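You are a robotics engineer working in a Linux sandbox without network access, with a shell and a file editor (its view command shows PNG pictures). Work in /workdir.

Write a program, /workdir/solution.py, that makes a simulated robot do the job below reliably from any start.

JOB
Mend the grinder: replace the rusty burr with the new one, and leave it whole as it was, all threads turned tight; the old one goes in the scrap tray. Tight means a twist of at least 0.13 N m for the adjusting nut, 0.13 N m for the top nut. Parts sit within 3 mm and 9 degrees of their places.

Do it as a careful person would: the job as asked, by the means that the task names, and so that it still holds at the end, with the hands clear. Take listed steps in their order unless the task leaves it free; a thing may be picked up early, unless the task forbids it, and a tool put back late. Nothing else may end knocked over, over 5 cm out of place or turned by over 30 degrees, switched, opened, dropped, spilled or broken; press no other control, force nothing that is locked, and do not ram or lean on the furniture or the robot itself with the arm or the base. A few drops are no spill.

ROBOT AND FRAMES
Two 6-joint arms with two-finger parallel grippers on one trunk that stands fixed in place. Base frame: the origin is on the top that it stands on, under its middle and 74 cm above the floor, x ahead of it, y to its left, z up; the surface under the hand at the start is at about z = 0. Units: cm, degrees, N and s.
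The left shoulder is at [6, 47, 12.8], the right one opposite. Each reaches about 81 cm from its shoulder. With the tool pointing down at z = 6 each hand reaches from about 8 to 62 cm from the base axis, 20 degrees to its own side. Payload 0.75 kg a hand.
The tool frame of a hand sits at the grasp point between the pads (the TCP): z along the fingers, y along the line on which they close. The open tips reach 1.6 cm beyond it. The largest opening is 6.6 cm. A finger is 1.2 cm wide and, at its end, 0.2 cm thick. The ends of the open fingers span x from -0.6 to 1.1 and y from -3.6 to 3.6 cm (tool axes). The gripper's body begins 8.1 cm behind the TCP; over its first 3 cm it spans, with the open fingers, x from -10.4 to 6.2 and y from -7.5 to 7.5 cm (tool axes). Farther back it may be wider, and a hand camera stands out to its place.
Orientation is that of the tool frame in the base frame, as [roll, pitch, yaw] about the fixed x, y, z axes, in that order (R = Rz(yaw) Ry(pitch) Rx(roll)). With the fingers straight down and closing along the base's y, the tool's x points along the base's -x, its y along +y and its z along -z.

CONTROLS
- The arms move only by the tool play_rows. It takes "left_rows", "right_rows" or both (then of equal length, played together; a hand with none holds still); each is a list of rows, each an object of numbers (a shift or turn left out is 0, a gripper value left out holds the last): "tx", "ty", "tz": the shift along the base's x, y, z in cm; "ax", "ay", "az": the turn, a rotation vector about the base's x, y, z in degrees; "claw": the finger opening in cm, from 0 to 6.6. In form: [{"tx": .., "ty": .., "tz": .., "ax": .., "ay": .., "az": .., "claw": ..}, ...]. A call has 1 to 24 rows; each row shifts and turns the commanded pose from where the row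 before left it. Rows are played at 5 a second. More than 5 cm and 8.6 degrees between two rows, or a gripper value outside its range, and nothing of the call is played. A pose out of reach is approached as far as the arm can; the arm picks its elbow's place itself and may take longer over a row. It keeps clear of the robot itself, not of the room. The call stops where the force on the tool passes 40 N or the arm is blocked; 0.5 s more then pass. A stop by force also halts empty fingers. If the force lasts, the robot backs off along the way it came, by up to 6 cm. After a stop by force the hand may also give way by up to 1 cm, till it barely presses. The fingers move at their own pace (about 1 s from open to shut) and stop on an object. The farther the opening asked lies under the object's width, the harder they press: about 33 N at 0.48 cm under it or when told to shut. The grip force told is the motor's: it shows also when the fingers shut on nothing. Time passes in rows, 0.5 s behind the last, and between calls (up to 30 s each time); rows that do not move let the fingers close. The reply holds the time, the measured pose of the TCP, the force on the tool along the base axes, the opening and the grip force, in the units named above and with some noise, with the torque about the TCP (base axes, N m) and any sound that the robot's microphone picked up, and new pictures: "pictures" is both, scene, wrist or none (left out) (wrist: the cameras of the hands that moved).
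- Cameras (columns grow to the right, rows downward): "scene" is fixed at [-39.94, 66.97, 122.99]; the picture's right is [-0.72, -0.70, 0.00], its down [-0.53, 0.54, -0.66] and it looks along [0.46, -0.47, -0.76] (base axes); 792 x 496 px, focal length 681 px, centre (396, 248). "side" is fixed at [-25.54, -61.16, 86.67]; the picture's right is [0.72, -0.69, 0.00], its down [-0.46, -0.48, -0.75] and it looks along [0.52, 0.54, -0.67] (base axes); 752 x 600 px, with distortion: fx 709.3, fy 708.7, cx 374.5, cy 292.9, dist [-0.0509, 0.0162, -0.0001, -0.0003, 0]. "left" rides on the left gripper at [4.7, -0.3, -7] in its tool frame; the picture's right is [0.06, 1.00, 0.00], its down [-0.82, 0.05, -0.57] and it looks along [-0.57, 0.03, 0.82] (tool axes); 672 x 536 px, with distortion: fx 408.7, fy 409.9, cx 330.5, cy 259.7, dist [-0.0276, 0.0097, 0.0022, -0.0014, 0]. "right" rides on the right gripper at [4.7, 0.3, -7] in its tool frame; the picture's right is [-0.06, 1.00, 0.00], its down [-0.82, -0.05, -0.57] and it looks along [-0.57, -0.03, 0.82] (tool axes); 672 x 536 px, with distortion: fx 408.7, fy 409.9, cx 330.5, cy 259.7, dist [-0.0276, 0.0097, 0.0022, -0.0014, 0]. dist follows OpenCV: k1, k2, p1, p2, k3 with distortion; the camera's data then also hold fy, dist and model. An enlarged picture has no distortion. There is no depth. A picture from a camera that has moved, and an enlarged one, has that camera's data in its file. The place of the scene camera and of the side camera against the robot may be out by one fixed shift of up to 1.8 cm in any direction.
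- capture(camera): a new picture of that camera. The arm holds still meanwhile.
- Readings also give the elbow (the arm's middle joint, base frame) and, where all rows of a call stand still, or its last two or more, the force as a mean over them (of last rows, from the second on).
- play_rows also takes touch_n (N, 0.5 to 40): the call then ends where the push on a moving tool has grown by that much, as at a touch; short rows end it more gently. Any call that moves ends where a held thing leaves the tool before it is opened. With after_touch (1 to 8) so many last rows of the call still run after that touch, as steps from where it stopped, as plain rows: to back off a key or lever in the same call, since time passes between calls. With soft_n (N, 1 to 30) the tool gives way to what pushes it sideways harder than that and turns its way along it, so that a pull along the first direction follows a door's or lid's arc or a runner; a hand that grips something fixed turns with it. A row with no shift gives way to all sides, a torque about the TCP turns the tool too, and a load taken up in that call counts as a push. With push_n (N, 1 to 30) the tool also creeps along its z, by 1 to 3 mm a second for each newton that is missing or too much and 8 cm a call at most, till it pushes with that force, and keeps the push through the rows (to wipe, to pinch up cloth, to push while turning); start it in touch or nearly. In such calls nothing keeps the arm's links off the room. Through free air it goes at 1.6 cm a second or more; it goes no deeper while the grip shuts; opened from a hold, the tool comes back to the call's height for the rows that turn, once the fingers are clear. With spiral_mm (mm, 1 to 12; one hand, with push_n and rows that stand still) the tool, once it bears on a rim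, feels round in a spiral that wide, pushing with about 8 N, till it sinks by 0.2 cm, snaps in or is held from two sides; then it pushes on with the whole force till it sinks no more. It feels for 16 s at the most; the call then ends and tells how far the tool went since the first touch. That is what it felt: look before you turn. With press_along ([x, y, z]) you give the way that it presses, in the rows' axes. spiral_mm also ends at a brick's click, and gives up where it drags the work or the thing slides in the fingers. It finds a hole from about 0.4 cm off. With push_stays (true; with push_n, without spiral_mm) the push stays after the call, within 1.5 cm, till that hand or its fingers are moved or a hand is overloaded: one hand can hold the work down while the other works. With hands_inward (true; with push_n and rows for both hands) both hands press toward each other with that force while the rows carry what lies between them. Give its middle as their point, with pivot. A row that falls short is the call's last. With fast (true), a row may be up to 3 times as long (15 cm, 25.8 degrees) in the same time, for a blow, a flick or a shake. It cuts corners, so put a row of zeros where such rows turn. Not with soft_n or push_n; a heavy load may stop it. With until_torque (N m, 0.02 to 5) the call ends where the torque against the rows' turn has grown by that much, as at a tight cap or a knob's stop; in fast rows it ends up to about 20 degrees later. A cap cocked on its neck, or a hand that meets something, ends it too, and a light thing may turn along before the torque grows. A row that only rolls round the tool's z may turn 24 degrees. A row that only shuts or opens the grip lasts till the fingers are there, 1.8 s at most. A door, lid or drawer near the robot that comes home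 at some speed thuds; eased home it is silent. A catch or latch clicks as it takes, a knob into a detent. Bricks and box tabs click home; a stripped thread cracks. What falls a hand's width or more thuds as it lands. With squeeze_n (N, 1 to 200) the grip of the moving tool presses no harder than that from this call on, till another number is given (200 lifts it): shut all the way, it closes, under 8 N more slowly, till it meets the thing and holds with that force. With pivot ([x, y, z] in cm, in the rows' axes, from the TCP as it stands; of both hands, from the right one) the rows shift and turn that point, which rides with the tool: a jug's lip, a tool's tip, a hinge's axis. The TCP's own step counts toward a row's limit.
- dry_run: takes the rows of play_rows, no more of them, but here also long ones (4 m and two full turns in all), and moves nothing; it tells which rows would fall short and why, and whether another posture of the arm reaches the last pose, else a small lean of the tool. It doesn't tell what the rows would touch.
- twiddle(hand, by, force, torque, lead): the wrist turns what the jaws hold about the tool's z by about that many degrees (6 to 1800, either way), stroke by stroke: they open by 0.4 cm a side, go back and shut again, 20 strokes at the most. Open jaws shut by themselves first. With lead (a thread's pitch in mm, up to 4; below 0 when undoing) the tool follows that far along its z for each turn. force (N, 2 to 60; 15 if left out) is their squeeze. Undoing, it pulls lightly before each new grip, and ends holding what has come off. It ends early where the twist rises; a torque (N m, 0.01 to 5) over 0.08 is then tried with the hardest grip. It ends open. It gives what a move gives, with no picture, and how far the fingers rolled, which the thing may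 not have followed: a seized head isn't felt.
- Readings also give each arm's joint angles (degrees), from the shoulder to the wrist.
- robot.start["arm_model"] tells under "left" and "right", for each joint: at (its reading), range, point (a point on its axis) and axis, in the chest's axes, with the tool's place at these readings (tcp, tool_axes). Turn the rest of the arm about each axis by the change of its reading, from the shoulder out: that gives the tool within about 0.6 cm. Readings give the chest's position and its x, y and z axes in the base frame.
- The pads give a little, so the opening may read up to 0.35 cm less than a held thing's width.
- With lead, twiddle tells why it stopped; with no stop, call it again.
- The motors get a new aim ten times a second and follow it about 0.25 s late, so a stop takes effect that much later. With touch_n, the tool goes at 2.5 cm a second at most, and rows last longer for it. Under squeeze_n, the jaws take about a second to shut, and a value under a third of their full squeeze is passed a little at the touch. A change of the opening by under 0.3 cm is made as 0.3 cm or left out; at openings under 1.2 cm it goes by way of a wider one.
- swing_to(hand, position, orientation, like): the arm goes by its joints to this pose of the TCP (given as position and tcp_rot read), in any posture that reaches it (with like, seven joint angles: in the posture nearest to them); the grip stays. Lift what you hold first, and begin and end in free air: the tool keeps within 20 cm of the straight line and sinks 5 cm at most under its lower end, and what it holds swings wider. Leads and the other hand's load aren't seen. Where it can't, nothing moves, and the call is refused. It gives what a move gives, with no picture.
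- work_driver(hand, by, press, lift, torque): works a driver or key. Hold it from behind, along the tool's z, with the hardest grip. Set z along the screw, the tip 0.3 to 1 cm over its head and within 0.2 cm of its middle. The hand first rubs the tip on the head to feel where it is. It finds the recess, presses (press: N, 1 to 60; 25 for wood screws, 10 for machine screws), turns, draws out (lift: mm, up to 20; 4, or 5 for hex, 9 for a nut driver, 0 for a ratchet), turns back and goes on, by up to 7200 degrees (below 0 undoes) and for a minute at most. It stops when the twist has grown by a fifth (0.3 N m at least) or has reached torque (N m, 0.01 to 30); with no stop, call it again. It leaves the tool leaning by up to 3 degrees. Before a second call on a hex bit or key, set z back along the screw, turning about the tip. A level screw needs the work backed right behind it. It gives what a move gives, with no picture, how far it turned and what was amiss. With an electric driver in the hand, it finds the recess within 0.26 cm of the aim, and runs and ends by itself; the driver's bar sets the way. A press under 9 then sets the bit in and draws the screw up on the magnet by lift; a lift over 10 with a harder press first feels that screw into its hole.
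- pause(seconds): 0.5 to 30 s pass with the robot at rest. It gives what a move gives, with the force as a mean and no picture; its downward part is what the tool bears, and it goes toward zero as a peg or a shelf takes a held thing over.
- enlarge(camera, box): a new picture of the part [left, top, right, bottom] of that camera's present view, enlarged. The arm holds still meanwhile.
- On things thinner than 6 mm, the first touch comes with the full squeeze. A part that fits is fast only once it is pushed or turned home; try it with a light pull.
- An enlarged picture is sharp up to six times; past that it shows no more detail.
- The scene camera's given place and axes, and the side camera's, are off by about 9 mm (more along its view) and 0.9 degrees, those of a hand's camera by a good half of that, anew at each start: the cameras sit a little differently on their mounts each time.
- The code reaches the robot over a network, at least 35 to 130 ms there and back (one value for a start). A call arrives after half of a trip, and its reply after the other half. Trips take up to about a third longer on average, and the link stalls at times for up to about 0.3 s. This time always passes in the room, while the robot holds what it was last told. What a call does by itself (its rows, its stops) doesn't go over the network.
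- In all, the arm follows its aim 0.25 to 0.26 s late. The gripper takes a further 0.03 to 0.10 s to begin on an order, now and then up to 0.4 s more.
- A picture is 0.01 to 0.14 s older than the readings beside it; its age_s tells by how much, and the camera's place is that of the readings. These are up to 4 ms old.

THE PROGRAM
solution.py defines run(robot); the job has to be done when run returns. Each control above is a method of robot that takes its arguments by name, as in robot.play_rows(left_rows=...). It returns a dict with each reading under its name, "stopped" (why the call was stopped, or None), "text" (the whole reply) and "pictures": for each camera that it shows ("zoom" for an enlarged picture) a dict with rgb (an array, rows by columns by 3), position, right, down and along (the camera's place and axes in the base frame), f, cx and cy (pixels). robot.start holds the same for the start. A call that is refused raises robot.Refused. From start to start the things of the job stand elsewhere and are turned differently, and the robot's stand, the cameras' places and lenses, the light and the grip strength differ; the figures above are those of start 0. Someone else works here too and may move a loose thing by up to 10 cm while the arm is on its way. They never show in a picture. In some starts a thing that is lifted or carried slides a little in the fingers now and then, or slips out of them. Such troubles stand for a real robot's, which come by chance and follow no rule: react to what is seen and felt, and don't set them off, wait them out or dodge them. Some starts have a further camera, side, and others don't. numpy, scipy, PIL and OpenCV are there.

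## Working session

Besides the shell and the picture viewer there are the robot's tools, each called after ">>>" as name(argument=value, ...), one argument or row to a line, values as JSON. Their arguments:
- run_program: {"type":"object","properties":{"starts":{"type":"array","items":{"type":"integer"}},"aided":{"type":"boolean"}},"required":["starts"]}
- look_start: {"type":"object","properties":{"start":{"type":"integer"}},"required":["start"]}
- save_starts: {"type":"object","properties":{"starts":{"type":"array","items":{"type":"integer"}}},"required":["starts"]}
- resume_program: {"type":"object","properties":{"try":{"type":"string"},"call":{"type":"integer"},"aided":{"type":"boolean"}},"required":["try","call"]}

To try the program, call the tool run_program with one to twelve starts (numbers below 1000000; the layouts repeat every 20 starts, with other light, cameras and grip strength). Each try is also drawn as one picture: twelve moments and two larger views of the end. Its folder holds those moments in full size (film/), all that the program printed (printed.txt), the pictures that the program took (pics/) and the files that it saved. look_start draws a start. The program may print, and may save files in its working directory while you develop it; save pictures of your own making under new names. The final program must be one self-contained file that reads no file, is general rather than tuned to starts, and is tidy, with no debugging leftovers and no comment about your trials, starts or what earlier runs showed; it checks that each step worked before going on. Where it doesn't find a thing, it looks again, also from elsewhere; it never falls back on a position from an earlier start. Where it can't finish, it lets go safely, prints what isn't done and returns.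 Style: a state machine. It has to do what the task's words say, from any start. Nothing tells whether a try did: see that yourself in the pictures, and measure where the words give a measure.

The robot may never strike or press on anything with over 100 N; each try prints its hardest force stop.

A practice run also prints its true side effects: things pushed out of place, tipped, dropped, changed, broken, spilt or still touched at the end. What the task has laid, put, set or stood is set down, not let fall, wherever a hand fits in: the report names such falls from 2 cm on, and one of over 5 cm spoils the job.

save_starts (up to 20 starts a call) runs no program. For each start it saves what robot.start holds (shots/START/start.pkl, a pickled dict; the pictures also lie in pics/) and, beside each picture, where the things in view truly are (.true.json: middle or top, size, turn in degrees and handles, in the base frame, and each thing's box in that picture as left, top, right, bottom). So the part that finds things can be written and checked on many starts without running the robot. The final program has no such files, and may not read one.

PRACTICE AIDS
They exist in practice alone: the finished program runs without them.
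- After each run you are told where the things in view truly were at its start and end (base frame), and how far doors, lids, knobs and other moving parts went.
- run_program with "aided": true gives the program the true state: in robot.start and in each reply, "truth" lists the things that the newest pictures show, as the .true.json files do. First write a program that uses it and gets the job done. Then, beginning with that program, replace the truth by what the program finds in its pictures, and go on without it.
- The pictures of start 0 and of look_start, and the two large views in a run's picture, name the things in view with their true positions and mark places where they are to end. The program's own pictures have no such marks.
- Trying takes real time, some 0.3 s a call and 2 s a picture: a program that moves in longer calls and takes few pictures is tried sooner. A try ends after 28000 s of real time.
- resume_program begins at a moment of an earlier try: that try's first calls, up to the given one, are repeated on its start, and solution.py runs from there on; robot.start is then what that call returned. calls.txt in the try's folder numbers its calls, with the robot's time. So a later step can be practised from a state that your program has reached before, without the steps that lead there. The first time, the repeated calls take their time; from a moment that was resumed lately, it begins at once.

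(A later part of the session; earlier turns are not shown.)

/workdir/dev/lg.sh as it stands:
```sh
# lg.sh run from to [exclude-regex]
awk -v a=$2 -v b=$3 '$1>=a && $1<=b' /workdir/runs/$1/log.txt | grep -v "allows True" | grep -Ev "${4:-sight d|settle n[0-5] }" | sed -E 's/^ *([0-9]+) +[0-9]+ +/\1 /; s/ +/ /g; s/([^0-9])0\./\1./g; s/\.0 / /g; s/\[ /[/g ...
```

```bash
cd /workdir && cat src/f_scene.py src/g_plan.py
```

```text
# ---------------------------------------------------------------- what is where

MIDDLE, EXTENT = np.array([20.0, 0.0]), 45      # the part of the table that is mapped
CELLS = lattice(MIDDLE, EXTENT, 1)
LYING = spread(0.4, 0.4, 0.25, 0.5, 0.5, 10)    # how far a thing on the table may be from a guess of its pose


class Shot(namedtuple('Shot', 'arm q view front')):
    """A hand camera's picture with the arm's posture and what was in the hand."""

    @property
    def camera(self):
        return self.arm.forward(self.q + self.arm.offsets) @ self.arm.mount


class Scene:
    """What is known of the grinder, the loose things and the table, and how it is found out."""

    def __init__(self, arms):
        self.arms = arms
        self.calibration = Calibration(arms)
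        self.stack = {name: PARTS[name].seat for name in ['rusty burr', *UPPER_PARTS]}
        self.lying = {name: upright(*MIDDLE) for name in ('tray', 'burr')}
        self.missing = set(self.lying)
        self.rolls = {}     # for things that may have fallen over: the angle at which they seem to lie
        self.held = None
        self.bare = None

    @property
    def grinder(self):
        return self.calibration.grinder

    @property
    def top(self):
        return [None, *self.stack][-1]

    @property
    def scrapped(self):
        """Whether the rusty burr lies in the tray."""
        burr, tray = self.lying.get('rusty burr'), self.lying['tray']
        return burr is not None and 'rusty burr' not in self.missing and np.abs((inv(tray) @ burr)[:2, 3]).max() < 4.5

    def on_shaft(self, z, yaw=0.0):
        return self.grinder @ upright(0, 0, z, yaw)

    def pose_of(self, name):
        return self.lying[name] @ rolled(name, self.rolls.get(name, 0))

    def front(self, arm):
        """What rides in front of the arm's camera."""
        held = [] if arm.hold is None else [(shape_of(self.held), inv(arm.mount) @ arm.hold)]
        return [*held, arm.hand()]

    def shoot(self, arm):
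        return Shot(arm, arm.q, arm.look(), self.front(arm))

    def shown(self, arm, tool, solids, pose):
        """How much of that body's outline the camera would show with the tool there."""
        return Outline(arm.lens, [(solids, inv(tool @ arm.mount) @ pose), *self.front(arm)], traced=[0]).weight.sum()

    def open_view(self, arm, tool, solids, pose):
        """The nearest tool pose beside the given one from which the held part leaves enough of that body in view."""
        ahead, left = heading(facing(tool)), heading(facing(tool) + 90)
        tools = [tool] + [shifted(tool, (*(y * left - 2 * ahead), 0)) for y in (5, -5, 8, -8, 11, -11)]
        shown = [self.shown(arm, T, solids, pose) for T in tools]
        enough = min(150, 0.85 * max(shown))
        order = sorted(range(len(tools)), key=lambda k: (-min(shown[k], enough), (k + 1) // 2, -arm.spare(tools[k])))
        return next(tools[k] for k in order if k == 0 or arm.allows(tools[k]))

    def obstacles(self, *without):
        solids = TRUNK + placed(grinder_shape(self.stack), self.grinder)
        for name in set(self.lying) - self.missing - set(without):
            solids += placed(shape_of(name), self.pose_of(name))
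        return columns(solids)

    # ---- the first survey

    def fit_mount(self, arm, shots):
        """Finds how the camera sits on the hand from the fingers, which alone stay dark in all its pictures."""
        view = copy(shots[0].view)
        view.rgb = np.max([shot.view.rgb for shot in shots], 0)
        fit = best(Fit(view, *arm.hand(), spread(0.5, 0.5, 0.6, 0.3, 0.3, 0.3), reach) for reach in (70, 40))
        if not sound(fit, 0.85):
            raise Trouble(f'the {arm.side} fingers are not to be made out')
        self.calibration.set_mount(arm, inv(fit.pose))

    def guess_grinder(self, views):
        """Places the grinder where most of the (view, camera) pairs show a red patch as large as its cover."""
        places = [place for view, camera in views for area, place in red_patches(view, camera, 11.5)
                  if 35 < area < 110 and np.abs(place - MIDDLE).max() < EXTENT]
        if not places:
            raise Trouble('the grinder is not in sight')
        groups = [[other for other in places if norm(other - place) < 6] for place in places]
        self.calibration.place_grinder(upright(*np.median(max(groups, key=len), 0)), 3)

    def calibrate(self, arm, first):
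        """Takes a picture of the grinder at rest and learns the arm's errors from it."""
        shot = self.shoot(arm)
        fit = self.match(shot, grinder_shape(self.stack), 7, 48 if first else 18)
        if first:
            self.calibration.place_grinder(shot.camera @ fit.pose, 3)
        self.calibration.update(arm, fit)
        return shot

    def find_crank(self, shots):
        """Turns the grinder's frame by quarters till its x runs along the crank."""
        def evidence(yaw):
            total = 0
            for shot in shots:
                grinder = inv(shot.camera) @ self.grinder
                fit = Fit(shot.view, PARTS['crank'].shape, grinder @ upright(0, 0, self.stack['crank'], yaw),
                          spread(0.1, 0.1, 0.1, 1, 1, 2), 6, [(BODY, grinder)], shot.front)
                total += (fit.hit - 0.5).sum()
            return total

        self.calibration.state[-1] += max((0, 90, 180, 270), key=evidence)

    def chart(self, shots):
        """Marks the cells that show the table's own colour in any picture, or are taken up by known things."""
        bare = cKDTree(self.obstacles()[:, :2]).query(CELLS)[0] < 4
        for arm in self.arms:
            cells, colours = [], []
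            for shot in (shot for shot in shots if shot.arm is arm):
                seen = apply(inv(shot.camera), np.c_[CELLS, np.zeros(len(CELLS))])
                pixels = shot.view.project(seen)
                near = norm(CELLS - shot.camera[:2, 3], axis=1) < EXTENT
                cells.append(np.flatnonzero(shot.view.inside(pixels, 3) & (seen[:, 2] > 5) & near))
                colours.append(shot.view.sample(pixels[cells[-1]] + lattice((0, 0), 2, 2)[:, None]).mean(0))
            cells, colours = np.concatenate(cells), log_colour(np.concatenate(colours))
            off = colours - np.median(colours[likeness(colours, 'black') < 0.35], 0)
            bare[cells[(norm(off[:, 1:], axis=1) < 0.06) & (np.abs(off[:, 0]) < 0.3)]] = True
        self.bare = binary_closing(bare.reshape(2 * EXTENT + 1, -1), np.ones((3, 3)))

    def bar(self, place):
        self.bare &= (norm(CELLS - place, axis=1) > 4).reshape(self.bare.shape)

    # ---- the grinder

    def match(self, shot, solids, reach, swing):
        """Fits the grinder where it is expected or, failing that, within that reach and swing of there."""
        pose, covariance = self.calibration.predict(shot.arm)
        covariance = 4 * covariance + spread(0.1, 0.1, 0.1, 0.3, 0.3, 0.5)
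        fits = [Fit(shot.view, solids, pose, covariance, 12, before=shot.front)]
        if not sound(best(fits, 60), 0.75):
            yaws = yaw_of(self.grinder) + np.arange(-swing, swing + 1, 6)
            poses = sweep(shot.view, shot.camera, solids, self.grinder[:3, 3], reach, yaws, shot.front)
            fits += [Fit(shot.view, solids, inv(shot.camera) @ pose, spread(1, 1, 1, 4, 4, 4), 18, before=shot.front)
                     for pose in poses[:4]]
        fit = best(fits, 60)
        if not sound(fit, 0.6):
            raise Trouble('the grinder is not where it was')
        return fit

    def sight(self, arm, unsure=None, afresh=False):
        """Looks at the grinder and, if enough of it is in view, corrects its place against the arm."""
        shot, solids = self.shoot(arm), grinder_shape(self.stack, unsure)
        if self.shown(arm, arm.pose, solids, self.grinder) > 80:
            fit = self.match(shot, solids, *((12, 36) if afresh else (3, 12)))
            change = twist_of(inv(self.grinder) @ shot.camera @ fit.pose)
            self.calibration.loosen(0.03 + 0.5 * norm(change[:2]), 0.1 + 0.5 * abs(change[5]))
            self.calibration.update(arm, fit)
        return shot

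    def gauge(self, arm):
        """Looks at the grinder and measures how high its top part sits. False if the part is not on the shaft."""
        name, part = self.top, PARTS[self.top]
        shot = self.sight(arm, unsure=name)
        grinder = inv(shot.camera) @ self.grinder
        below = grinder_shape({other: z for other, z in self.stack.items() if other != name})

        def fit_at(z, yaw=0):
            return Fit(shot.view, part.shape, grinder @ upright(0, 0, z, yaw) @ frame(turn=(0, part.droop, 0)),
                       spread(0.05, 0.05, 0.3, 2, 3, 6), 8 + part.droop,
                       [(below, grinder)], [(shaft_above(z + part.height), grinder), *shot.front])

        fits = [fit_at(self.stack[name], yaw) for yaw in {0, part.drag}]
        if not sound(best(fits), 0.7):
            fits += map(fit_at, np.arange(part.seat, CLEAR, 0.4))
        fit = best(fits)
        if sound(fit, 0.5):
            self.stack[name] = (inv(grinder) @ fit.pose)[2, 3]
        return sound(fit, 0.5)

    def rise(self, arm, most):
        """How far the grinder has come off the table with a hand that has risen by the most."""
        shot = self.shoot(arm)
        pose, covariance = self.calibration.predict(arm)
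        covariance = 4 * covariance + spread(0.2, 0.2, 0.3, 1, 1, 1)
        fit = best((Fit(shot.view, grinder_shape(self.stack), pose @ upright(0, 0, z), covariance, 10,
                        before=shot.front) for z in (0, most / 2, most)), least=80)
        return (inv(pose) @ fit.pose)[2, 3] if sound(fit, 0.6) else 0.0

    # ---- loose things

    def spot(self, name, shot, reach, support):
        """Takes the thing to lie where the picture shows it, within reach of its last place. False if it doesn't."""
        thing, last = THINGS[name], self.lying[name]
        size = radius_of(thing.shape)
        front = shot.front + [(grinder_shape(self.stack), inv(shot.camera) @ self.grinder)] * (reach > 15)
        others = [pose[:2, 3] for other, pose in self.lying.items() if other not in (name, 'tray', *self.missing)]
        fits = {}
        for roll in [0, *thing.rolls * (name in self.rolls)]:
            shape, period = shape_of(name, roll), 360 if roll % 180 else thing.period
            yaws = yaw_of(last) + np.arange(-period / 2, period / 2 + 1, min(22.5, 70 / size))
            poses = [pose for pose in sweep(shot.view, shot.camera, shape, last[:3, 3], reach, yaws, front)
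                     if name == 'tray' or all(norm(pose[:2, 3] - place) > 2 for place in others)]
            for pose in [last] * (name not in self.missing) + poses[:4]:
                fits[Fit(shot.view, shape, inv(shot.camera) @ pose, LYING, 10, before=front)] = roll
        fit = best(fits, least=min(10 * size, 45))
        if sound(fit, support):
            self.lying[name] = levelled(shot.camera @ fit.pose)
            self.missing.discard(name)
            if name in self.rolls:
                self.rolls[name] = fits[fit]
        return sound(fit, support)

    def locate(self, arm, name):
        """Finds a thing on the table under the hand. False if it lies so differently that plans have to change."""
        shot, last = self.shoot(arm), self.pose_of(name)
        if not (self.spot(name, shot, 2, 0.58) or self.spot(name, shot, 12, 0.72)):
            self.missing.add(name)
            raise Trouble(f'the {name} is not where it was')
        change = twist_of(inv(last) @ self.pose_of(name))
        return norm(change[:3]) < 1.5 and norm(change[3:]) < 10

    def measure_hold(self, arm, closely=False):
        """Measures how the part sits in the fingers."""
        part = PARTS[self.held]
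        if not arm.grips(part.width):
            raise Trouble(f'the {self.held} is not held as it should be')
        if crosswise(arm.hold):
            return
        view, axes = arm.look(), np.kron(np.eye(2), arm.hold[:3, :3])
        prior = axes.T @ spread(0.3, 0.3, 0.3, 1.5, 4, 4) @ axes

        def fit_after(x=0.0, z=0.0, tilt=0.0):
            slide = frame(PADS + (x, 0, z), (0, tilt, 0)) @ frame(-PADS)
            return Fit(view, part.shape, inv(arm.mount) @ slide @ arm.hold, prior, 14, before=[arm.hand()])

        fit = best([fit_after()])
        if not sound(fit, 0.75):
            slid = best(fit_after(x, z, tilt) for x in (0, -0.5, 0.5) for z in (0, 0.5) for tilt in (0, -12, 12))
            fit = slid if fit is None or sound(slid, fit.support + 0.15) else fit
        if sound(fit, 0.5) and closely:
            half = view.size / 5
            middle = np.clip(view.project(apply(fit.pose, (0, 0, 0.7 * part.height))), half, view.size - half)
            fit = best([Fit(arm.look([*(middle - half), *(middle + half)]), part.shape, fit.pose,
                            inv(inv(prior) + 0.3 * fit.information), 8, before=[arm.hand()])])
        if sound(fit, 0.5):
            arm.hold = arm.mount @ fit.pose

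    def forget(self, name):
        for record in (self.stack, self.lying, self.rolls):
            record.pop(name, None)
        self.missing.discard(name)

    def take(self, arm, name, pose):
        self.held, arm.hold = name, inv(arm.pose) @ pose
        self.forget(name)

    def put_on(self, name, z):
        self.forget(name)
        self.stack[name] = z

    def lose(self, name, pose):
        """The part has to be looked for, below that pose first."""
        self.forget(name)
        self.lying[name] = upright(*pose[:2, 3], 0, yaw_of(pose))
        self.missing.add(name)

    def let_go(self, arm):
        """The name and the pose of the part that leaves the hand."""
        name, pose = self.held, arm.pose @ arm.hold
        self.held = arm.hold = None
        return name, pose


# ---------------------------------------------------------------- choosing grips and places

SPARE_OPENING = 1.4     # how much wider than a part the fingers stand on their way round it
DETOUR = 6.0            # the awkwardness that is worth handing a part to the other arm
LEAN_BACK = 42.0        # the farthest that the hand leans, camera down, close over the table


class Planner:
    """Weighs the ways to hold, fit and put down one part by how awkward they are for an arm."""

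    def __init__(self, scene, name):
        self.scene, self.name, self.part = scene, name, PARTS[name]
        self.obstacles = scene.obstacles(name, *['tray'] * (name == 'rusty burr'))
        self.room = distance_transform_edt(scene.bare) - distance_transform_edt(~scene.bare)

    def room_at(self, points):
        """How far these places are from whatever is not known to be bare table."""
        return map_coordinates(self.room, (points[:, :2] - MIDDLE + EXTENT).T[::-1], order=1, mode='nearest')

    def strain(self, arm, tool, on_table=True):
        """Infinite where the pose is out of reach or the hand would strike something."""
        if not arm.reaches(tool):
            return np.inf
        balls = arm.balls(tool, self.part.width + SPARE_OPENING)
        low = balls[balls[:, 2] - balls[:, 3] < TRAVEL]
        cost = (arm.attitude(tool)[2] / 160) ** 2 + tilt_of(tool) / 6 + 0.2 * max(0, 4 - arm.spare(tool))
        cost += 0.5 * np.clip(low[:, 3] + 2 - self.room_at(low), 0, 10).max(initial=0)
        if not on_table:
            return cost
        apart = balls[:, None, :3] - self.obstacles
        apart[..., 2] = np.maximum(apart[..., 2], 0)
        clearance = (norm(apart, axis=2).min(1) - balls[:, 3]).min()
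        return cost + max(0, 2.5 - clearance) ** 2 if clearance > 0.3 else np.inf

    def holds(self):
        """Poses of the part in the hand, each with its drawback. The crank's arm is best kept in view."""
        leans = (0, 4, 8, 12, -6, -12) if self.part.tips > 1 else (0, 4)
        faces = np.arange(-45, 46, 15) if self.part.period == 360 else np.arange(0, 360, 15)
        for face in faces:
            for lean in leans:
                tool = pointing_down((0, 0, self.part.tips + TIPS - PADS[2]), face, lean) @ frame(-PADS)
                yield inv(tool), abs(face) / 40 * (self.part.period == 360)

    def righting_holds(self, roll):
        """Holds on a part that has fallen over. The farther the hand leans to take it, the more it can tip it up."""
        for face in (90, -90):
            for lean in (30, 20, 10, 0, -15):
                yield inv(pointing_down(self.part.handle, face, abs(roll) - lean) @ frame(-PADS)), (30 - lean) / 3

    def along_shaft(self, arm, hold, yaw):
        tools = [self.scene.on_shaft(z, yaw) @ inv(hold) for z in (CLEAR, self.part.seat)]
        return max(self.strain(arm, tool, False) for tool in tools) if arm.reaches(tools[0]) else np.inf

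    def goal(self, arm, hold):
        """The cost and the yaw of the best way to bring the held part to where it is to end, turned as it was."""
        if crosswise(hold):
            return np.inf, 0
        if self.name == 'rusty burr':
            middle = self.scene.lying['tray'][:2, 3]
            return min((self.strain(arm, upright(*middle, TRAY_FLOOR, yaw) @ inv(hold)), yaw)
                       for yaw in range(0, 360, 30))
        turned = 1.5 * (self.name in ('collar', 'cover'))
        return min((self.along_shaft(arm, hold, yaw) + turned * (yaw != 0), yaw)
                   for yaw in range(0, 360, self.part.period or 30))

    def lift_off(self, arm):
        """The best hold for taking the part off the shaft."""
        options = [(self.along_shaft(arm, hold, 0) + drawback, hold) for hold, drawback in self.holds()]
        options = sorted((option for option in options if option[0] < np.inf), key=lambda option: option[0])
        if not options:
            raise Trouble(f'the {self.name} is out of reach')
        if self.name == 'rusty burr':
            options = [(cost + min(self.goal(arm, hold)[0], DETOUR), hold) for cost, hold in options[:30]]
        return min(options, key=lambda option: option[0])[1]

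    def pick_ups(self, arms, detour):
        """Arms and holds for taking the part from the table, best first."""
        options, pose, roll = [], self.scene.pose_of(self.name), self.scene.rolls.get(self.name)
        for arm in arms:
            for hold, drawback in self.righting_holds(roll) if roll else self.holds():
                cost = self.strain(arm, pose @ inv(hold)) + drawback
                options += [(cost + min(self.goal(arm, hold)[0], detour), arm, hold)] if cost < np.inf else []
        return [(arm, hold) for cost, arm, hold in sorted(options, key=lambda option: option[0]) if cost < np.inf]

    def parkings(self, arm, partner=None):
        """Poses on bare table for the held part, best first. Those that both arms reach are kept for handing over."""
        spots = lattice(MIDDLE, EXTENT, 2)
        spots = spots[(spots[:, 0] > 0) & (self.room_at(spots) > 3)]
        stretch = np.max([norm(spots - each.shoulder[:2], axis=1) for each in (arm, partner or arm)], 0)
        remoteness = 0.06 * np.abs(stretch - 33) + 0.02 * norm(spots - self.scene.grinder[:2, 3], axis=1)
        if not partner:
            remoteness += 1.5 * np.all([norm(spots - each.shoulder[:2], axis=1) < 60 for each in self.scene.arms], 0)
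        stance = np.eye(4)
        if crosswise(arm.hold):
            stance = grounded(self.part.shape, pointing_down((0, 0, 0), 0, LEAN_BACK) @ arm.hold)
        others, foot = cKDTree(self.scene.obstacles()[:, :2]), columns(self.part.shape)
        upright_holds = [hold for hold, _ in self.holds() if tilt_of(hold) < 1][::2]
        options = []
        for k in np.argsort(remoteness):
            if len(options) > 8 and remoteness[k] > min(cost for cost, _ in options):
                break
            here = []
            for yaw in range(0, 360, 45):
                pose = upright(*spots[k], 0, yaw) @ stance
                taken = apply(pose, foot)
                gap = min(others.query(taken[:, :2])[0].min(), self.room_at(taken).min())
                if gap > 3:
                    here.append((0.3 * max(0, 7 - gap) + self.strain(arm, pose @ inv(arm.hold)), pose))
            cost, pose = min(here, key=lambda option: option[0], default=(np.inf, None))
            if partner and cost < np.inf:
                cost += min(self.strain(partner, upright(*pose[:2, 3], 0, yaw_of(pose)) @ inv(hold))
                            for hold in upright_holds)
            options += [(cost + remoteness[k], pose)] if cost < np.inf else []
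        return [pose for _, pose in sorted(options, key=lambda option: option[0])]
```

```bash
cd /workdir && cat src/h_job.py
```

```text
# ---------------------------------------------------------------- the job

STROKE = 160.0          # how far the hand rolls to either side when it turns a nut
TIGHT = 0.195           # N m with which a nut is done up: well over what is asked, and under what the pads bear
OVER_GRINDER = 20.6     # fingertips at this height are clear of the whole grinder
OVER_TABLE = 5.5        # and at this height of all that lies on the table
MOST_STEPS, MOST_TROUBLES = 300, 20

# Where a part is tried, one after the other, against the place at which the shaft is seen: x, y and yaw.
TRIES = [(0, 0, 0), (0, 0, 0), *[(*(0.07 * heading(a)), 0) for a in (0, 180, 60, 240, 120, 300)], (0, 0, 4), (0, 0, -4),
         *[(*(0.14 * heading(a)), 0) for a in (30, 210, 90, 270, 150, 330)]]


class Job:
    """A state machine: every state does one step, checks it and returns the next state."""

    def __init__(self, robot):
        self.robot = robot
        self.arms = [Arm(robot, side) for side in ('left', 'right')]
        self.scene = Scene(self.arms)
        self.nuts = {name: 'tight' for name, part in PARTS.items() if part.pitch}   # or 'running', or 'free'
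        self.parked = set()
        self.troubles = 0

    def run(self):
        state = self.survey
        for _ in range(MOST_STEPS):
            try:
                state = state()
            except (Trouble, self.robot.Refused) as trouble:
                print(f'Trouble: {trouble}.')
                self.troubles += 1
                state = self.recover
            if state is None:
                return
            if self.troubles > MOST_TROUBLES:
                break
        self.give_up()

    @property
    def due(self):
        """The part that is to be brought to its place next, once the rusty burr is out."""
        if 'rusty burr' in self.scene.stack:
            return None
        return ['burr', *UPPER_PARTS, None][len(self.scene.stack)] if self.scene.scrapped else 'rusty burr'

    # ---- states: finding out and deciding

    def survey(self):
        """Finds the grinder, the tray, the new burr and the bare table, and learns the arms' errors."""
        scene = self.scene = Scene(self.arms)
        x, y, turn = ((13, 24, 0), (20, 21, 25), (11, 30, 12))[self.troubles % 3]
        shots = []
        for arm in self.arms:
            self.arm, side = arm, np.sign(arm.shoulder[1])
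            for yaw in (-130, -60, 10):
                arm.travel(pointing_down((x, y * side, 30), (yaw + turn) * side))
                shots.append(scene.shoot(arm))
            scene.fit_mount(arm, shots[-3:])
        fixed = [View(picture) for name, picture in self.robot.start['pictures'].items() if name in ('scene', 'side')]
        scene.guess_grinder([(shot.view, shot.camera) for shot in shots] + [(view, view.read) for view in fixed])
        worker, close = self.nearest(scene.grinder), []
        for arm in sorted(self.arms, key=lambda arm: arm is worker):
            self.use(arm)
            for _ in self.look_round(scene.grinder, TRAVEL):
                close.append(scene.calibrate(arm, first=not close))
        if not close:
            raise Trouble('no hand can get a look at the grinder')
        scene.find_crank(close)
        for name in ('tray', 'burr'):
            any(scene.spot(name, shot, EXTENT - 9, 0.88) for shot in close + shots)
        scene.chart(close + shots)
        return self.choose

    def choose(self):
        scene, top = self.scene, self.scene.top
        if scene.missing:
            return self.search
        if scene.held:
            return self.carry
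        if 'rusty burr' in scene.stack or top and scene.stack[top] > PARTS[top].seat + PARTS[top].thread + 0.3:
            return self.lift_off if self.nuts.get(top, 'free') == 'free' else self.unscrew
        if self.nuts.get(top, 'tight') != 'tight':
            return self.screw_on
        return self.pick_up if self.due else self.inspect

    def carry(self):
        """Decides whether the held part goes to its place or on the table."""
        name = self.scene.held
        arm = self.use(next(arm for arm in self.arms if arm.hold is not None))
        if name != self.due:
            return self.park
        limit = np.inf if name in self.parked or arm is self.finisher(name) else DETOUR
        if Planner(self.scene, name).goal(arm, arm.hold)[0] >= limit:
            return self.park
        return self.scrap if name == 'rusty burr' else self.fit_on

    def search(self):
        """Looks for a missing thing, first where it was last and then all over the table."""
        scene = self.scene
        name = max(scene.missing)
        last, scene.rolls[name] = scene.lying[name][:2, 3], 0
        for place in [last, *sorted(lattice(MIDDLE, 18, 18), key=lambda place: norm(place - last))]:
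            arm = self.use(self.nearest(upright(*place)))
            for _ in self.look_round(upright(*place), TRAVEL + 5, first=self.troubles):
                if scene.spot(name, scene.shoot(arm), EXTENT - 9, 0.85):
                    return self.choose
        self.troubles += MOST_TROUBLES // 2
        raise Trouble(f'the {name} is nowhere to be seen')

    def inspect(self):
        """Makes sure that the rusty burr is still in the tray."""
        scene = self.scene
        arm = self.use(self.nearest(scene.lying['tray']))
        next(self.look_round(scene.lying['tray'], TRAVEL), None)
        for name in ('tray', 'rusty burr'):
            scene.locate(arm, name)
        return self.finish if scene.scrapped else self.choose

    # ---- states: at the grinder

    def unscrew(self):
        """Undoes the nut on top, till two strokes have begun at the very end of its thread."""
        name, part = self.scene.top, PARTS[self.scene.top]
        arm, rise, last_strokes = self.reach_round_nut(), part.pitch * STROKE / 180, 0
        self.nuts[name] = 'running'
        for _ in range(int(part.thread / rise) + 4):
            self.regrip(-STROKE)
            left = part.seat + part.thread - self.scene.stack[name]
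            arm.spin(2 * STROKE, sink=-np.clip(left, 0, rise))
            last_strokes += left < 0.12
            if last_strokes == 2:
                break
        self.open(name)
        arm.spin(-arm.roll)
        self.nuts[name] = 'free'
        return self.choose

    def lift_off(self):
        """Draws the top part off the shaft, watching that the grinder stays on the table."""
        scene, name = self.scene, self.scene.top
        arm = self.use(self.nearest(scene.grinder))
        self.reach_round(Planner(scene, name).lift_off(arm))
        self.close(name)
        start, way = arm.pose, CLEAR + 0.5 - scene.stack[name]
        scene.take(arm, name, scene.on_shaft(scene.stack[name]))
        for rise in np.linspace(0.8, way, int(way / 3) + 2):
            if not arm.creep(raised(start, rise), 0.5, 15) or scene.rise(arm, rise) > 0.4:
                arm.creep(start, 0.4, 5)
                self.leave_on_shaft('running')
                raise Trouble(f'the {name} does not come off')
        scene.measure_hold(arm)
        return self.choose

    def fit_on(self):
        """Slides the held part down the shaft, trying a little to the side where it catches."""
        scene, arm, name = self.scene, self.arm, self.scene.held
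        rest = PARTS[name].seat + PARTS[name].thread
        yaw = Planner(scene, name).goal(arm, arm.hold)[1]

        def tool(z, x=0, y=0, turn=0):
            return scene.on_shaft(z, yaw) @ upright(x, y, 0, turn) @ inv(arm.hold)

        arm.travel(scene.open_view(arm, tool(CLEAR + 2), grinder_shape(scene.stack), scene.grinder))
        scene.sight(arm, afresh=True)
        scene.measure_hold(arm)
        arm.travel(tool(CLEAR + 0.5))
        arm.settle(tool(CLEAR), 0.15)
        height = CLEAR
        for offset in TRIES:
            scene.sight(arm)
            scene.measure_hold(arm, closely=True)
            arm.settle(tool(height, *offset), 0.05, 0.2, free=height == CLEAR)
            arm.creep(tool(rest - 0.6, *offset), 0.3, 5)
            height = (arm.pose @ arm.hold)[2, 3]
            if height < rest + 0.35:
                if PARTS[name].drag:
                    arm.spin(wrap(yaw_of(scene.grinder) + PARTS[name].drag - yaw_of(arm.pose @ arm.hold)))
                self.leave_on_shaft('free')
                self.gauge()
                return self.choose
            height = min(height + 0.8, CLEAR)
            arm.creep(tool(height, *offset), 0.6)
        raise Trouble(f'the {name} does not go down the shaft')

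    def screw_on(self):
        """Runs the nut on top down in whole strokes, and the last of the way in short steps till it is tight."""
        name, part = self.scene.top, PARTS[self.scene.top]
        arm, idle = self.reach_round_nut(), []
        for _ in range(5):
            arm.spin_on(-8)
            idle.append(arm.twist)
        for stroke in range(int(part.thread / part.pitch) + 8):
            self.regrip(STROKE)
            self.nuts[name], gap = 'running', self.scene.stack[name] - part.seat
            if stroke == 3 and gap > part.thread - part.pitch:
                break
            if gap > 1.3 * part.pitch + 0.1:
                arm.spin(-2 * STROKE, sink=0.3, until_torque=0.3)
            elif self.tighten(np.median(idle)):
                self.open(name)
                self.gauge()
                if self.scene.stack[name] > part.seat + 0.2:
                    break
                self.nuts[name] = 'tight'
                return self.choose
        print(f'The {name} does not run down its thread, and is put on anew.')
        self.troubles += 1
        self.open(name)
        return self.refit_nut

    def refit_nut(self):
        self.unscrew()
        return self.lift_off

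    # ---- states: on the table

    def park(self):
        """Puts the held part down on bare table, within reach of the arm that is to carry it on.

        A part that has been picked up from its side is put down so nearly upright that it settles on its foot."""
        scene, arm, name = self.scene, self.arm, self.scene.held
        poses = Planner(scene, name).parkings(arm, self.finisher(name) if name == self.due else None)
        pose = next((pose for pose in poses[:15] if arm.allows(pose @ inv(arm.hold))), None)
        if pose is None:
            raise Trouble(f'there is no room for the {name}')
        self.set_down(pose)
        self.parked.add(name)
        return self.choose

    def scrap(self):
        """Stands the rusty burr in the middle of the tray."""
        scene, arm = self.scene, self.arm
        yaw = Planner(scene, scene.held).goal(arm, arm.hold)[1]
        above = upright(*scene.lying['tray'][:2, 3], CLEAR + 2, yaw) @ inv(arm.hold)
        arm.travel(scene.open_view(arm, above, TRAY, scene.lying['tray']))
        if scene.locate(arm, 'tray'):
            self.set_down(upright(*scene.lying['tray'][:2, 3], TRAY_FLOOR, yaw))
        return self.choose

    def pick_up(self):
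        """Takes the part that is due from the table."""
        scene, name, part = self.scene, self.due, PARTS[self.due]
        planner = Planner(scene, name)
        options = planner.pick_ups(self.arms, np.inf) * (name in self.parked) or planner.pick_ups(self.arms, DETOUR)

        def tool(tips=part.tips):
            return raised(scene.pose_of(name), tips - part.tips) @ inv(hold)

        for arm, hold in options[:60]:
            if self.use(arm).allows(tool()):
                break
        else:
            scene.missing.add(name)
            raise Trouble(f'no hand can get at the {name}')
        arm.grip(part.width + SPARE_OPENING)
        arm.travel(tool(OVER_TABLE))
        if not scene.locate(arm, name):
            return self.pick_up
        arm.settle(tool(max(part.height, 2) + 0.8), 0.15, 0.3)
        if not (arm.creep(tool(part.tips + 0.4), 0.6, 6) and scene.locate(arm, name)):
            raise Trouble(f'the fingers do not get round the {name}')
        arm.settle(tool(), 0.08, 0.08)
        self.close(name)
        scene.take(arm, name, scene.pose_of(name))
        arm.glide(raised(arm.pose, 3), 1)
        scene.measure_hold(arm)
        return self.choose

    # ---- states: after trouble, and at the end

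    def recover(self):
        """Gets the hand free and finds out what it still holds."""
        scene, arm = self.scene, self.arm
        arm.anchor()
        if scene.held and not arm.grips(PARTS[scene.held].width):
            scene.lose(*scene.let_go(arm))
        if not scene.held:
            arm.grip(max(arm.opening + SPARE_OPENING, 4.2))
        if arm.pose[2, 3] < TRAVEL - 2:
            arm.creep(raised(arm.pose, TRAVEL - 2 - arm.pose[2, 3]), 1)
        return self.survey if scene.bare is None else self.take_stock

    def take_stock(self):
        """Finds the grinder again and what is on top of its shaft."""
        scene = self.scene
        arm = self.use(min(self.arms, key=lambda arm: (arm.hold is not None, arm is not self.nearest(scene.grinder))))
        for name in scene.missing - {'tray'}:
            if norm((scene.lying[name] - scene.grinder)[:2, 3]) < 3:
                scene.put_on(name, PARTS[name].seat + PARTS[name].thread)
        for _ in self.look_round(scene.grinder, TRAVEL, first=self.troubles):
            scene.sight(arm, unsure=scene.top, afresh=True)
            if not scene.top or scene.gauge(arm):
                return self.choose
        if scene.top:
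            scene.lose(scene.top, scene.grinder)
        return self.choose

    def finish(self):
        for arm in self.arms:
            self.retire(arm)
        print('The grinder is whole with its new burr, both nuts are tight, and the rusty burr is in the tray.')

    def give_up(self):
        """Sets down what is held, takes the hands away and tells what is left to do."""
        scene = self.scene
        steps = [self.recover, *[lambda: scene.held and self.carry() and self.park()] * 3]
        for step in steps + [lambda arm=arm: self.retire(arm) for arm in self.arms]:
            with suppress(Trouble, self.robot.Refused):
                step()
        undone = [f'the {name} is not on the grinder' for name in ['burr', *UPPER_PARTS] if name not in scene.stack]
        undone += [f'the {name} is not tight' for name, state in self.nuts.items() if state != 'tight']
        undone += ['the rusty burr is not seen in the tray'] * (not scene.scrapped)
        print('Not done: ' + '; '.join(undone) + '.')

    # ---- moves that the states share

    def nearest(self, pose):
        return min(self.arms, key=lambda arm: norm(pose[:2, 3] - arm.shoulder[:2]))

    def finisher(self, name):
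        """The arm that is nearest to where the part is to end."""
        return self.nearest(self.scene.lying['tray'] if name == 'rusty burr' else self.scene.grinder)

    def retire(self, arm):
        self.arm = arm
        rest = pointing_down((25, 42 * np.sign(arm.shoulder[1]), TRAVEL + 6), 0)
        if norm((arm.pose - rest)[:3, 3]) > 4:
            arm.travel(rest)

    def use(self, arm):
        """Takes the other arm out of this one's way."""
        self.retire(next(other for other in self.arms if other is not arm))
        self.arm = arm
        return arm

    def look_round(self, pose, height, first=0):
        """Takes the hand to one vantage point after another from which its camera shows that place."""
        arm, place = self.arm, pose[:2, 3]
        outward, beyond = arm.outward(place), max(0, norm(place - arm.shoulder[:2]) - 55)
        for roll, back, over in np.roll([(0, 8, 3), (-70, 5, 0), (70, 5, 0)], -first, 0):
            yaw = outward + roll / (1 + beyond / 5)
            vantage = pointing_down((*(place - back * heading(yaw) - beyond * heading(outward)), height + over), yaw)
            if arm.allows(vantage):
                arm.travel(vantage)
                yield vantage

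    def gauge(self):
        """Measures the height of the top part, which has to be on the shaft."""
        if not self.scene.gauge(self.arm):
            raise Trouble(f'the {self.scene.top} is not to be seen on the shaft')

    def reach_round(self, hold):
        """Brings the open fingers round the top part, so that they would hold it like that."""
        scene, arm, name = self.scene, self.arm, self.scene.top

        def tool(tips=0.0):
            return scene.on_shaft(max(scene.stack[name], tips - PARTS[name].tips)) @ inv(hold)

        arm.grip(PARTS[name].width + SPARE_OPENING)
        if np.any(arm.miss(tool()) > (0.5, 0.5, 60)):
            arm.travel(tool(OVER_GRINDER + 0.6))
            scene.sight(arm, unsure=None if name == 'cover' else name, afresh=True)
            arm.travel(tool(OVER_GRINDER))
            arm.settle(tool(OVER_GRINDER), 0.15, 0.3)
            if not arm.creep(raised(tool(), 0.3), 0.8, 8):
                raise Trouble(f'the fingers do not get round the {name}')
        else:
            arm.spin(wrap(facing(tool()) - facing(arm.pose)))
        self.gauge()
        arm.settle(tool(), 0.07, 0.1)

    def on_axis(self, yaw):
        """The tool pose for turning the nut on top."""
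        scene = self.scene
        return pointing_down(scene.on_shaft(scene.stack[scene.top] + PARTS[scene.top].tips + TIPS)[:3, 3], yaw)

    def reach_round_nut(self):
        scene = self.scene
        arm = self.use(self.nearest(scene.grinder))
        self.reach_round(inv(self.on_axis(arm.outward(scene.grinder[:2, 3]))) @ scene.on_shaft(scene.stack[scene.top]))
        return arm

    def regrip(self, roll):
        """Lets go of the nut, rolls the wrist to that side and grips the nut again, right on the wrist's axis."""
        arm, name = self.arm, self.scene.top
        self.open(name)
        arm.spin(roll - arm.roll)
        self.gauge()
        arm.settle(self.on_axis(facing(arm.pose)), 0.07)
        self.close(name)

    def tighten(self, idle):
        """One stroke in short steps. True once the twist, less that of the empty hand, shows the nut to be tight."""
        arm, twists = self.arm, [0.1]
        arm.spin(0, sink=0.3 + PARTS[self.scene.top].pitch)
        while arm.roll > -STROKE:
            arm.spin_on(-3 if max(twists[-3:]) > 0.08 else -8)
            twists.append((arm.steady_twist() if arm.twist - idle > 0.12 else arm.twist) - idle)
            if twists[-1] > TIGHT or min(twists[-5:]) > TIGHT - 0.035:
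                return True
            if twists[-1] < max(twists) - 0.05 > 0.1:
                break
        return False

    def close(self, name):
        self.arm.grip(0)
        if not self.arm.grips(PARTS[name].width):
            raise Trouble(f'the fingers have not closed on the {name}')

    def open(self, name):
        if self.arm.opening < PARTS[name].width + 0.5:
            self.arm.relax()
            self.arm.grip(PARTS[name].width + SPARE_OPENING)

    def leave_on_shaft(self, thread):
        """Lets go of the held part on the shaft; a nut is then in that state."""
        name, pose = self.scene.let_go(self.arm)
        self.scene.put_on(name, pose[2, 3])
        if name in self.nuts:
            self.nuts[name] = thread
        self.open(name)

    def set_down(self, pose):
        """Lowers the held part till it is felt to stand, lets go, and sees where it is."""
        scene, arm, name = self.scene, self.arm, self.scene.held
        arm.travel(raised(pose, OVER_TABLE - 1) @ inv(arm.hold))
        scene.measure_hold(arm)
        arm.settle(raised(pose, 1.8) @ inv(arm.hold), 0.25, 0.3)
        arm.creep(raised(pose, -1.2) @ inv(arm.hold), 0.3, 5)
        if (arm.pose @ arm.hold - pose)[2, 3] > 0.65:
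            scene.bar(pose[:2, 3])
            raise Trouble(f'something is in the way of the {name}')
        scene.lying[name] = levelled(scene.let_go(arm)[1])
        self.open(name)
        arm.creep(raised(arm.pose, max(PARTS[name].height - PARTS[name].tips + 1, 2.5)), 1.2)
        if pose[2, 2] > 0.999:
            scene.locate(arm, name)
        else:
            scene.lose(name, pose)
            self.troubles += 1


def run(robot):
    Job(robot).run()
```

```bash
cd /workdir && wc -l runs/024_start104/log.txt runs/024_start108/log.txt && bash dev/lg.sh 024_start104 150 3000 "sight d|settle n[0-5] |creep|calib|measure" | head -120; cat runs/024_start104/printed.txt | head -30
```

```text
  156 runs/024_start104/log.txt
  435 runs/024_start108/log.txt
  591 total
153 gauge top nut 17.39 T[[21.3, 10.9] z17.4 y-152 t0] .81/70 .81/70
157 gauge top nut 17.36 T[[21.3, 10.9] z17.4 y-152 t0] .82/73 .82/73
161 close w2.40 g24 F[2.5 -6.1 -.5] roll -160 
166 gauge top nut 17.40 T[[21.3, 10.9] z17.5 y163 t0] .82/77 .82/77
171 close w2.40 g24 F[.5 -1.6 .8] roll -160 
176 gauge top nut 17.49 T[[21.3, 10.9] z17.6 y124 t0] .77/78 .77/78
182 close w2.40 g24 F[-1.2 1.8 1.5] roll -160 
187 gauge top nut 17.56 T[[21.3, 10.9] z17.7 y83 t0] .86/76 .86/76
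189 close w2.35 g24 F[.9 .5 .3] roll -160 
194 gauge top nut 17.66 T[[21.3, 10.9] z17.7 y42 t0] .79/75 .79/75
197 close w2.40 g24 F[-1.3 2.6 .1] roll -160 
202 gauge top nut 17.76 T[[21.3, 10.9] z17.8 y2 t0] .85/74 .85/74
206 close w2.40 g24 F[1.9 -1.8 .6] roll -160 
211 gauge top nut 17.84 T[[21.3, 10.9] z17.9 y-39 t0] .88/78 .88/78
214 close w2.35 g24 F[-.1 1.8 .2] roll -160 
219 gauge top nut 17.93 T[[21.3, 10.9] z18 y-79 t0] .83/75 .83/75
221 close w2.40 g24 F[-1.9 3.5 .2] roll -160 
226 gauge top nut 17.91 T[[21.3, 10.9] z18 y-118 t0] .77/75 .77/75
227 close w2.40 g24 F[-.6 1.9 .1] roll -160 
231 -- unscrew left grinder [21.06 10.92 207.9] T[[21.2, 11.1] z y-152 t0] 
231 == lift_off top nut
234 gauge top nut 17.94 T[[21.3, 10.9] z18 y-159 t0] .83/77 .83/77
236 close w2.40 g24 F[-1.3 1.1 1.] roll 11 
239 rise -.05 T[[21.2, 11.1] z y-152 t0] T[[21.3, 11.0] z18.6 y-159 t0] .91/245
243 rise -.03 T[[21.2, 11.1] z y-152 t0] T[[21.3, 11.0] z19.5 y-159 t1] .91/233
244 hold d[-.01 .07 -.04 1.45 -.16 .07] on [.06 .01 19.45] y0 t1.5 T[[21.3, 11.0] z19.5 y-159 t1] .84/51
244 -- lift_off left grinder [21.06 10.93 207.94] T[[21.2, 11.1] z y-152 t0] 
250 == recover crank
254 -- recover left Trouble('the left arm did not get through (out of reach)') grinder [21.06 10.93 207.94] T[[21.2, 11.1] z y-152 t0] 
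254 == recover crank
268 -- recover left grinder [21.06 10.93 207.94] T[[21.2, 11.1] z y-152 t0] 
268 == take_stock crank
273 gauge crank 16.06 T[[17.4, 8.9] z15.2 y-152 t6] .92/140 .92/140
273 -- take_stock left grinder [21.1 10.92 207.88] T[[21.2, 11.1] z y-152 t0] 
273 == pick_up top nut
273 -- pick_up left KeyError('top nut') grinder [21.1 10.92 207.88] T[[21.2, 11.1] z y-152 t0] 
Trouble: the burr is not where it was.
Trouble: the left arm did not get through (stopped in row 6 (left hand): the held thing left the tool; the commanded pose is now the measured one).
Trouble: the left arm did not get through (out of reach).
Trouble: the left arm did not get through (out of reach).
Trouble: the left arm did not get through (out of reach).
Traceback (most recent call last):
  File "solution.py", line 1816, in run
    _T.f=open('log.txt','w'); _T.job=DropJob(Rec(robot)); _T.job.run()
                                                          ~~~~~~~~~~^^
  File "solution.py", line 1275, in run
    state = state()
  File "solution.py", line 1736, in g
    try: r=f(self,*a,**k); return r
           ~^^^^^^^^^^^^^
  File "solution.py", line 1491, in pick_up
    options = planner.pick_ups(self.arms, np.inf) * (name in self.parked) or planner.pick_ups(self.arms, DETOUR)
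              ~~~~~~~~~~~~~~~~^^^^^^^^^^^^^^^^^^^
  File "solution.py", line 1207, in pick_ups
    options, pose, roll = [], self.scene.pose_of(self.name), self.scene.rolls.get(self.name)
                              ~~~~~~~~~~~~~~~~~~^^^^^^^^^^^
  File "solution.py", line 899, in pose_of
    return self.lying[name] @ rolled(name, self.rolls.get(name, 0))
           ~~~~~~~~~~^^^^^^
KeyError: 'top nut'
```

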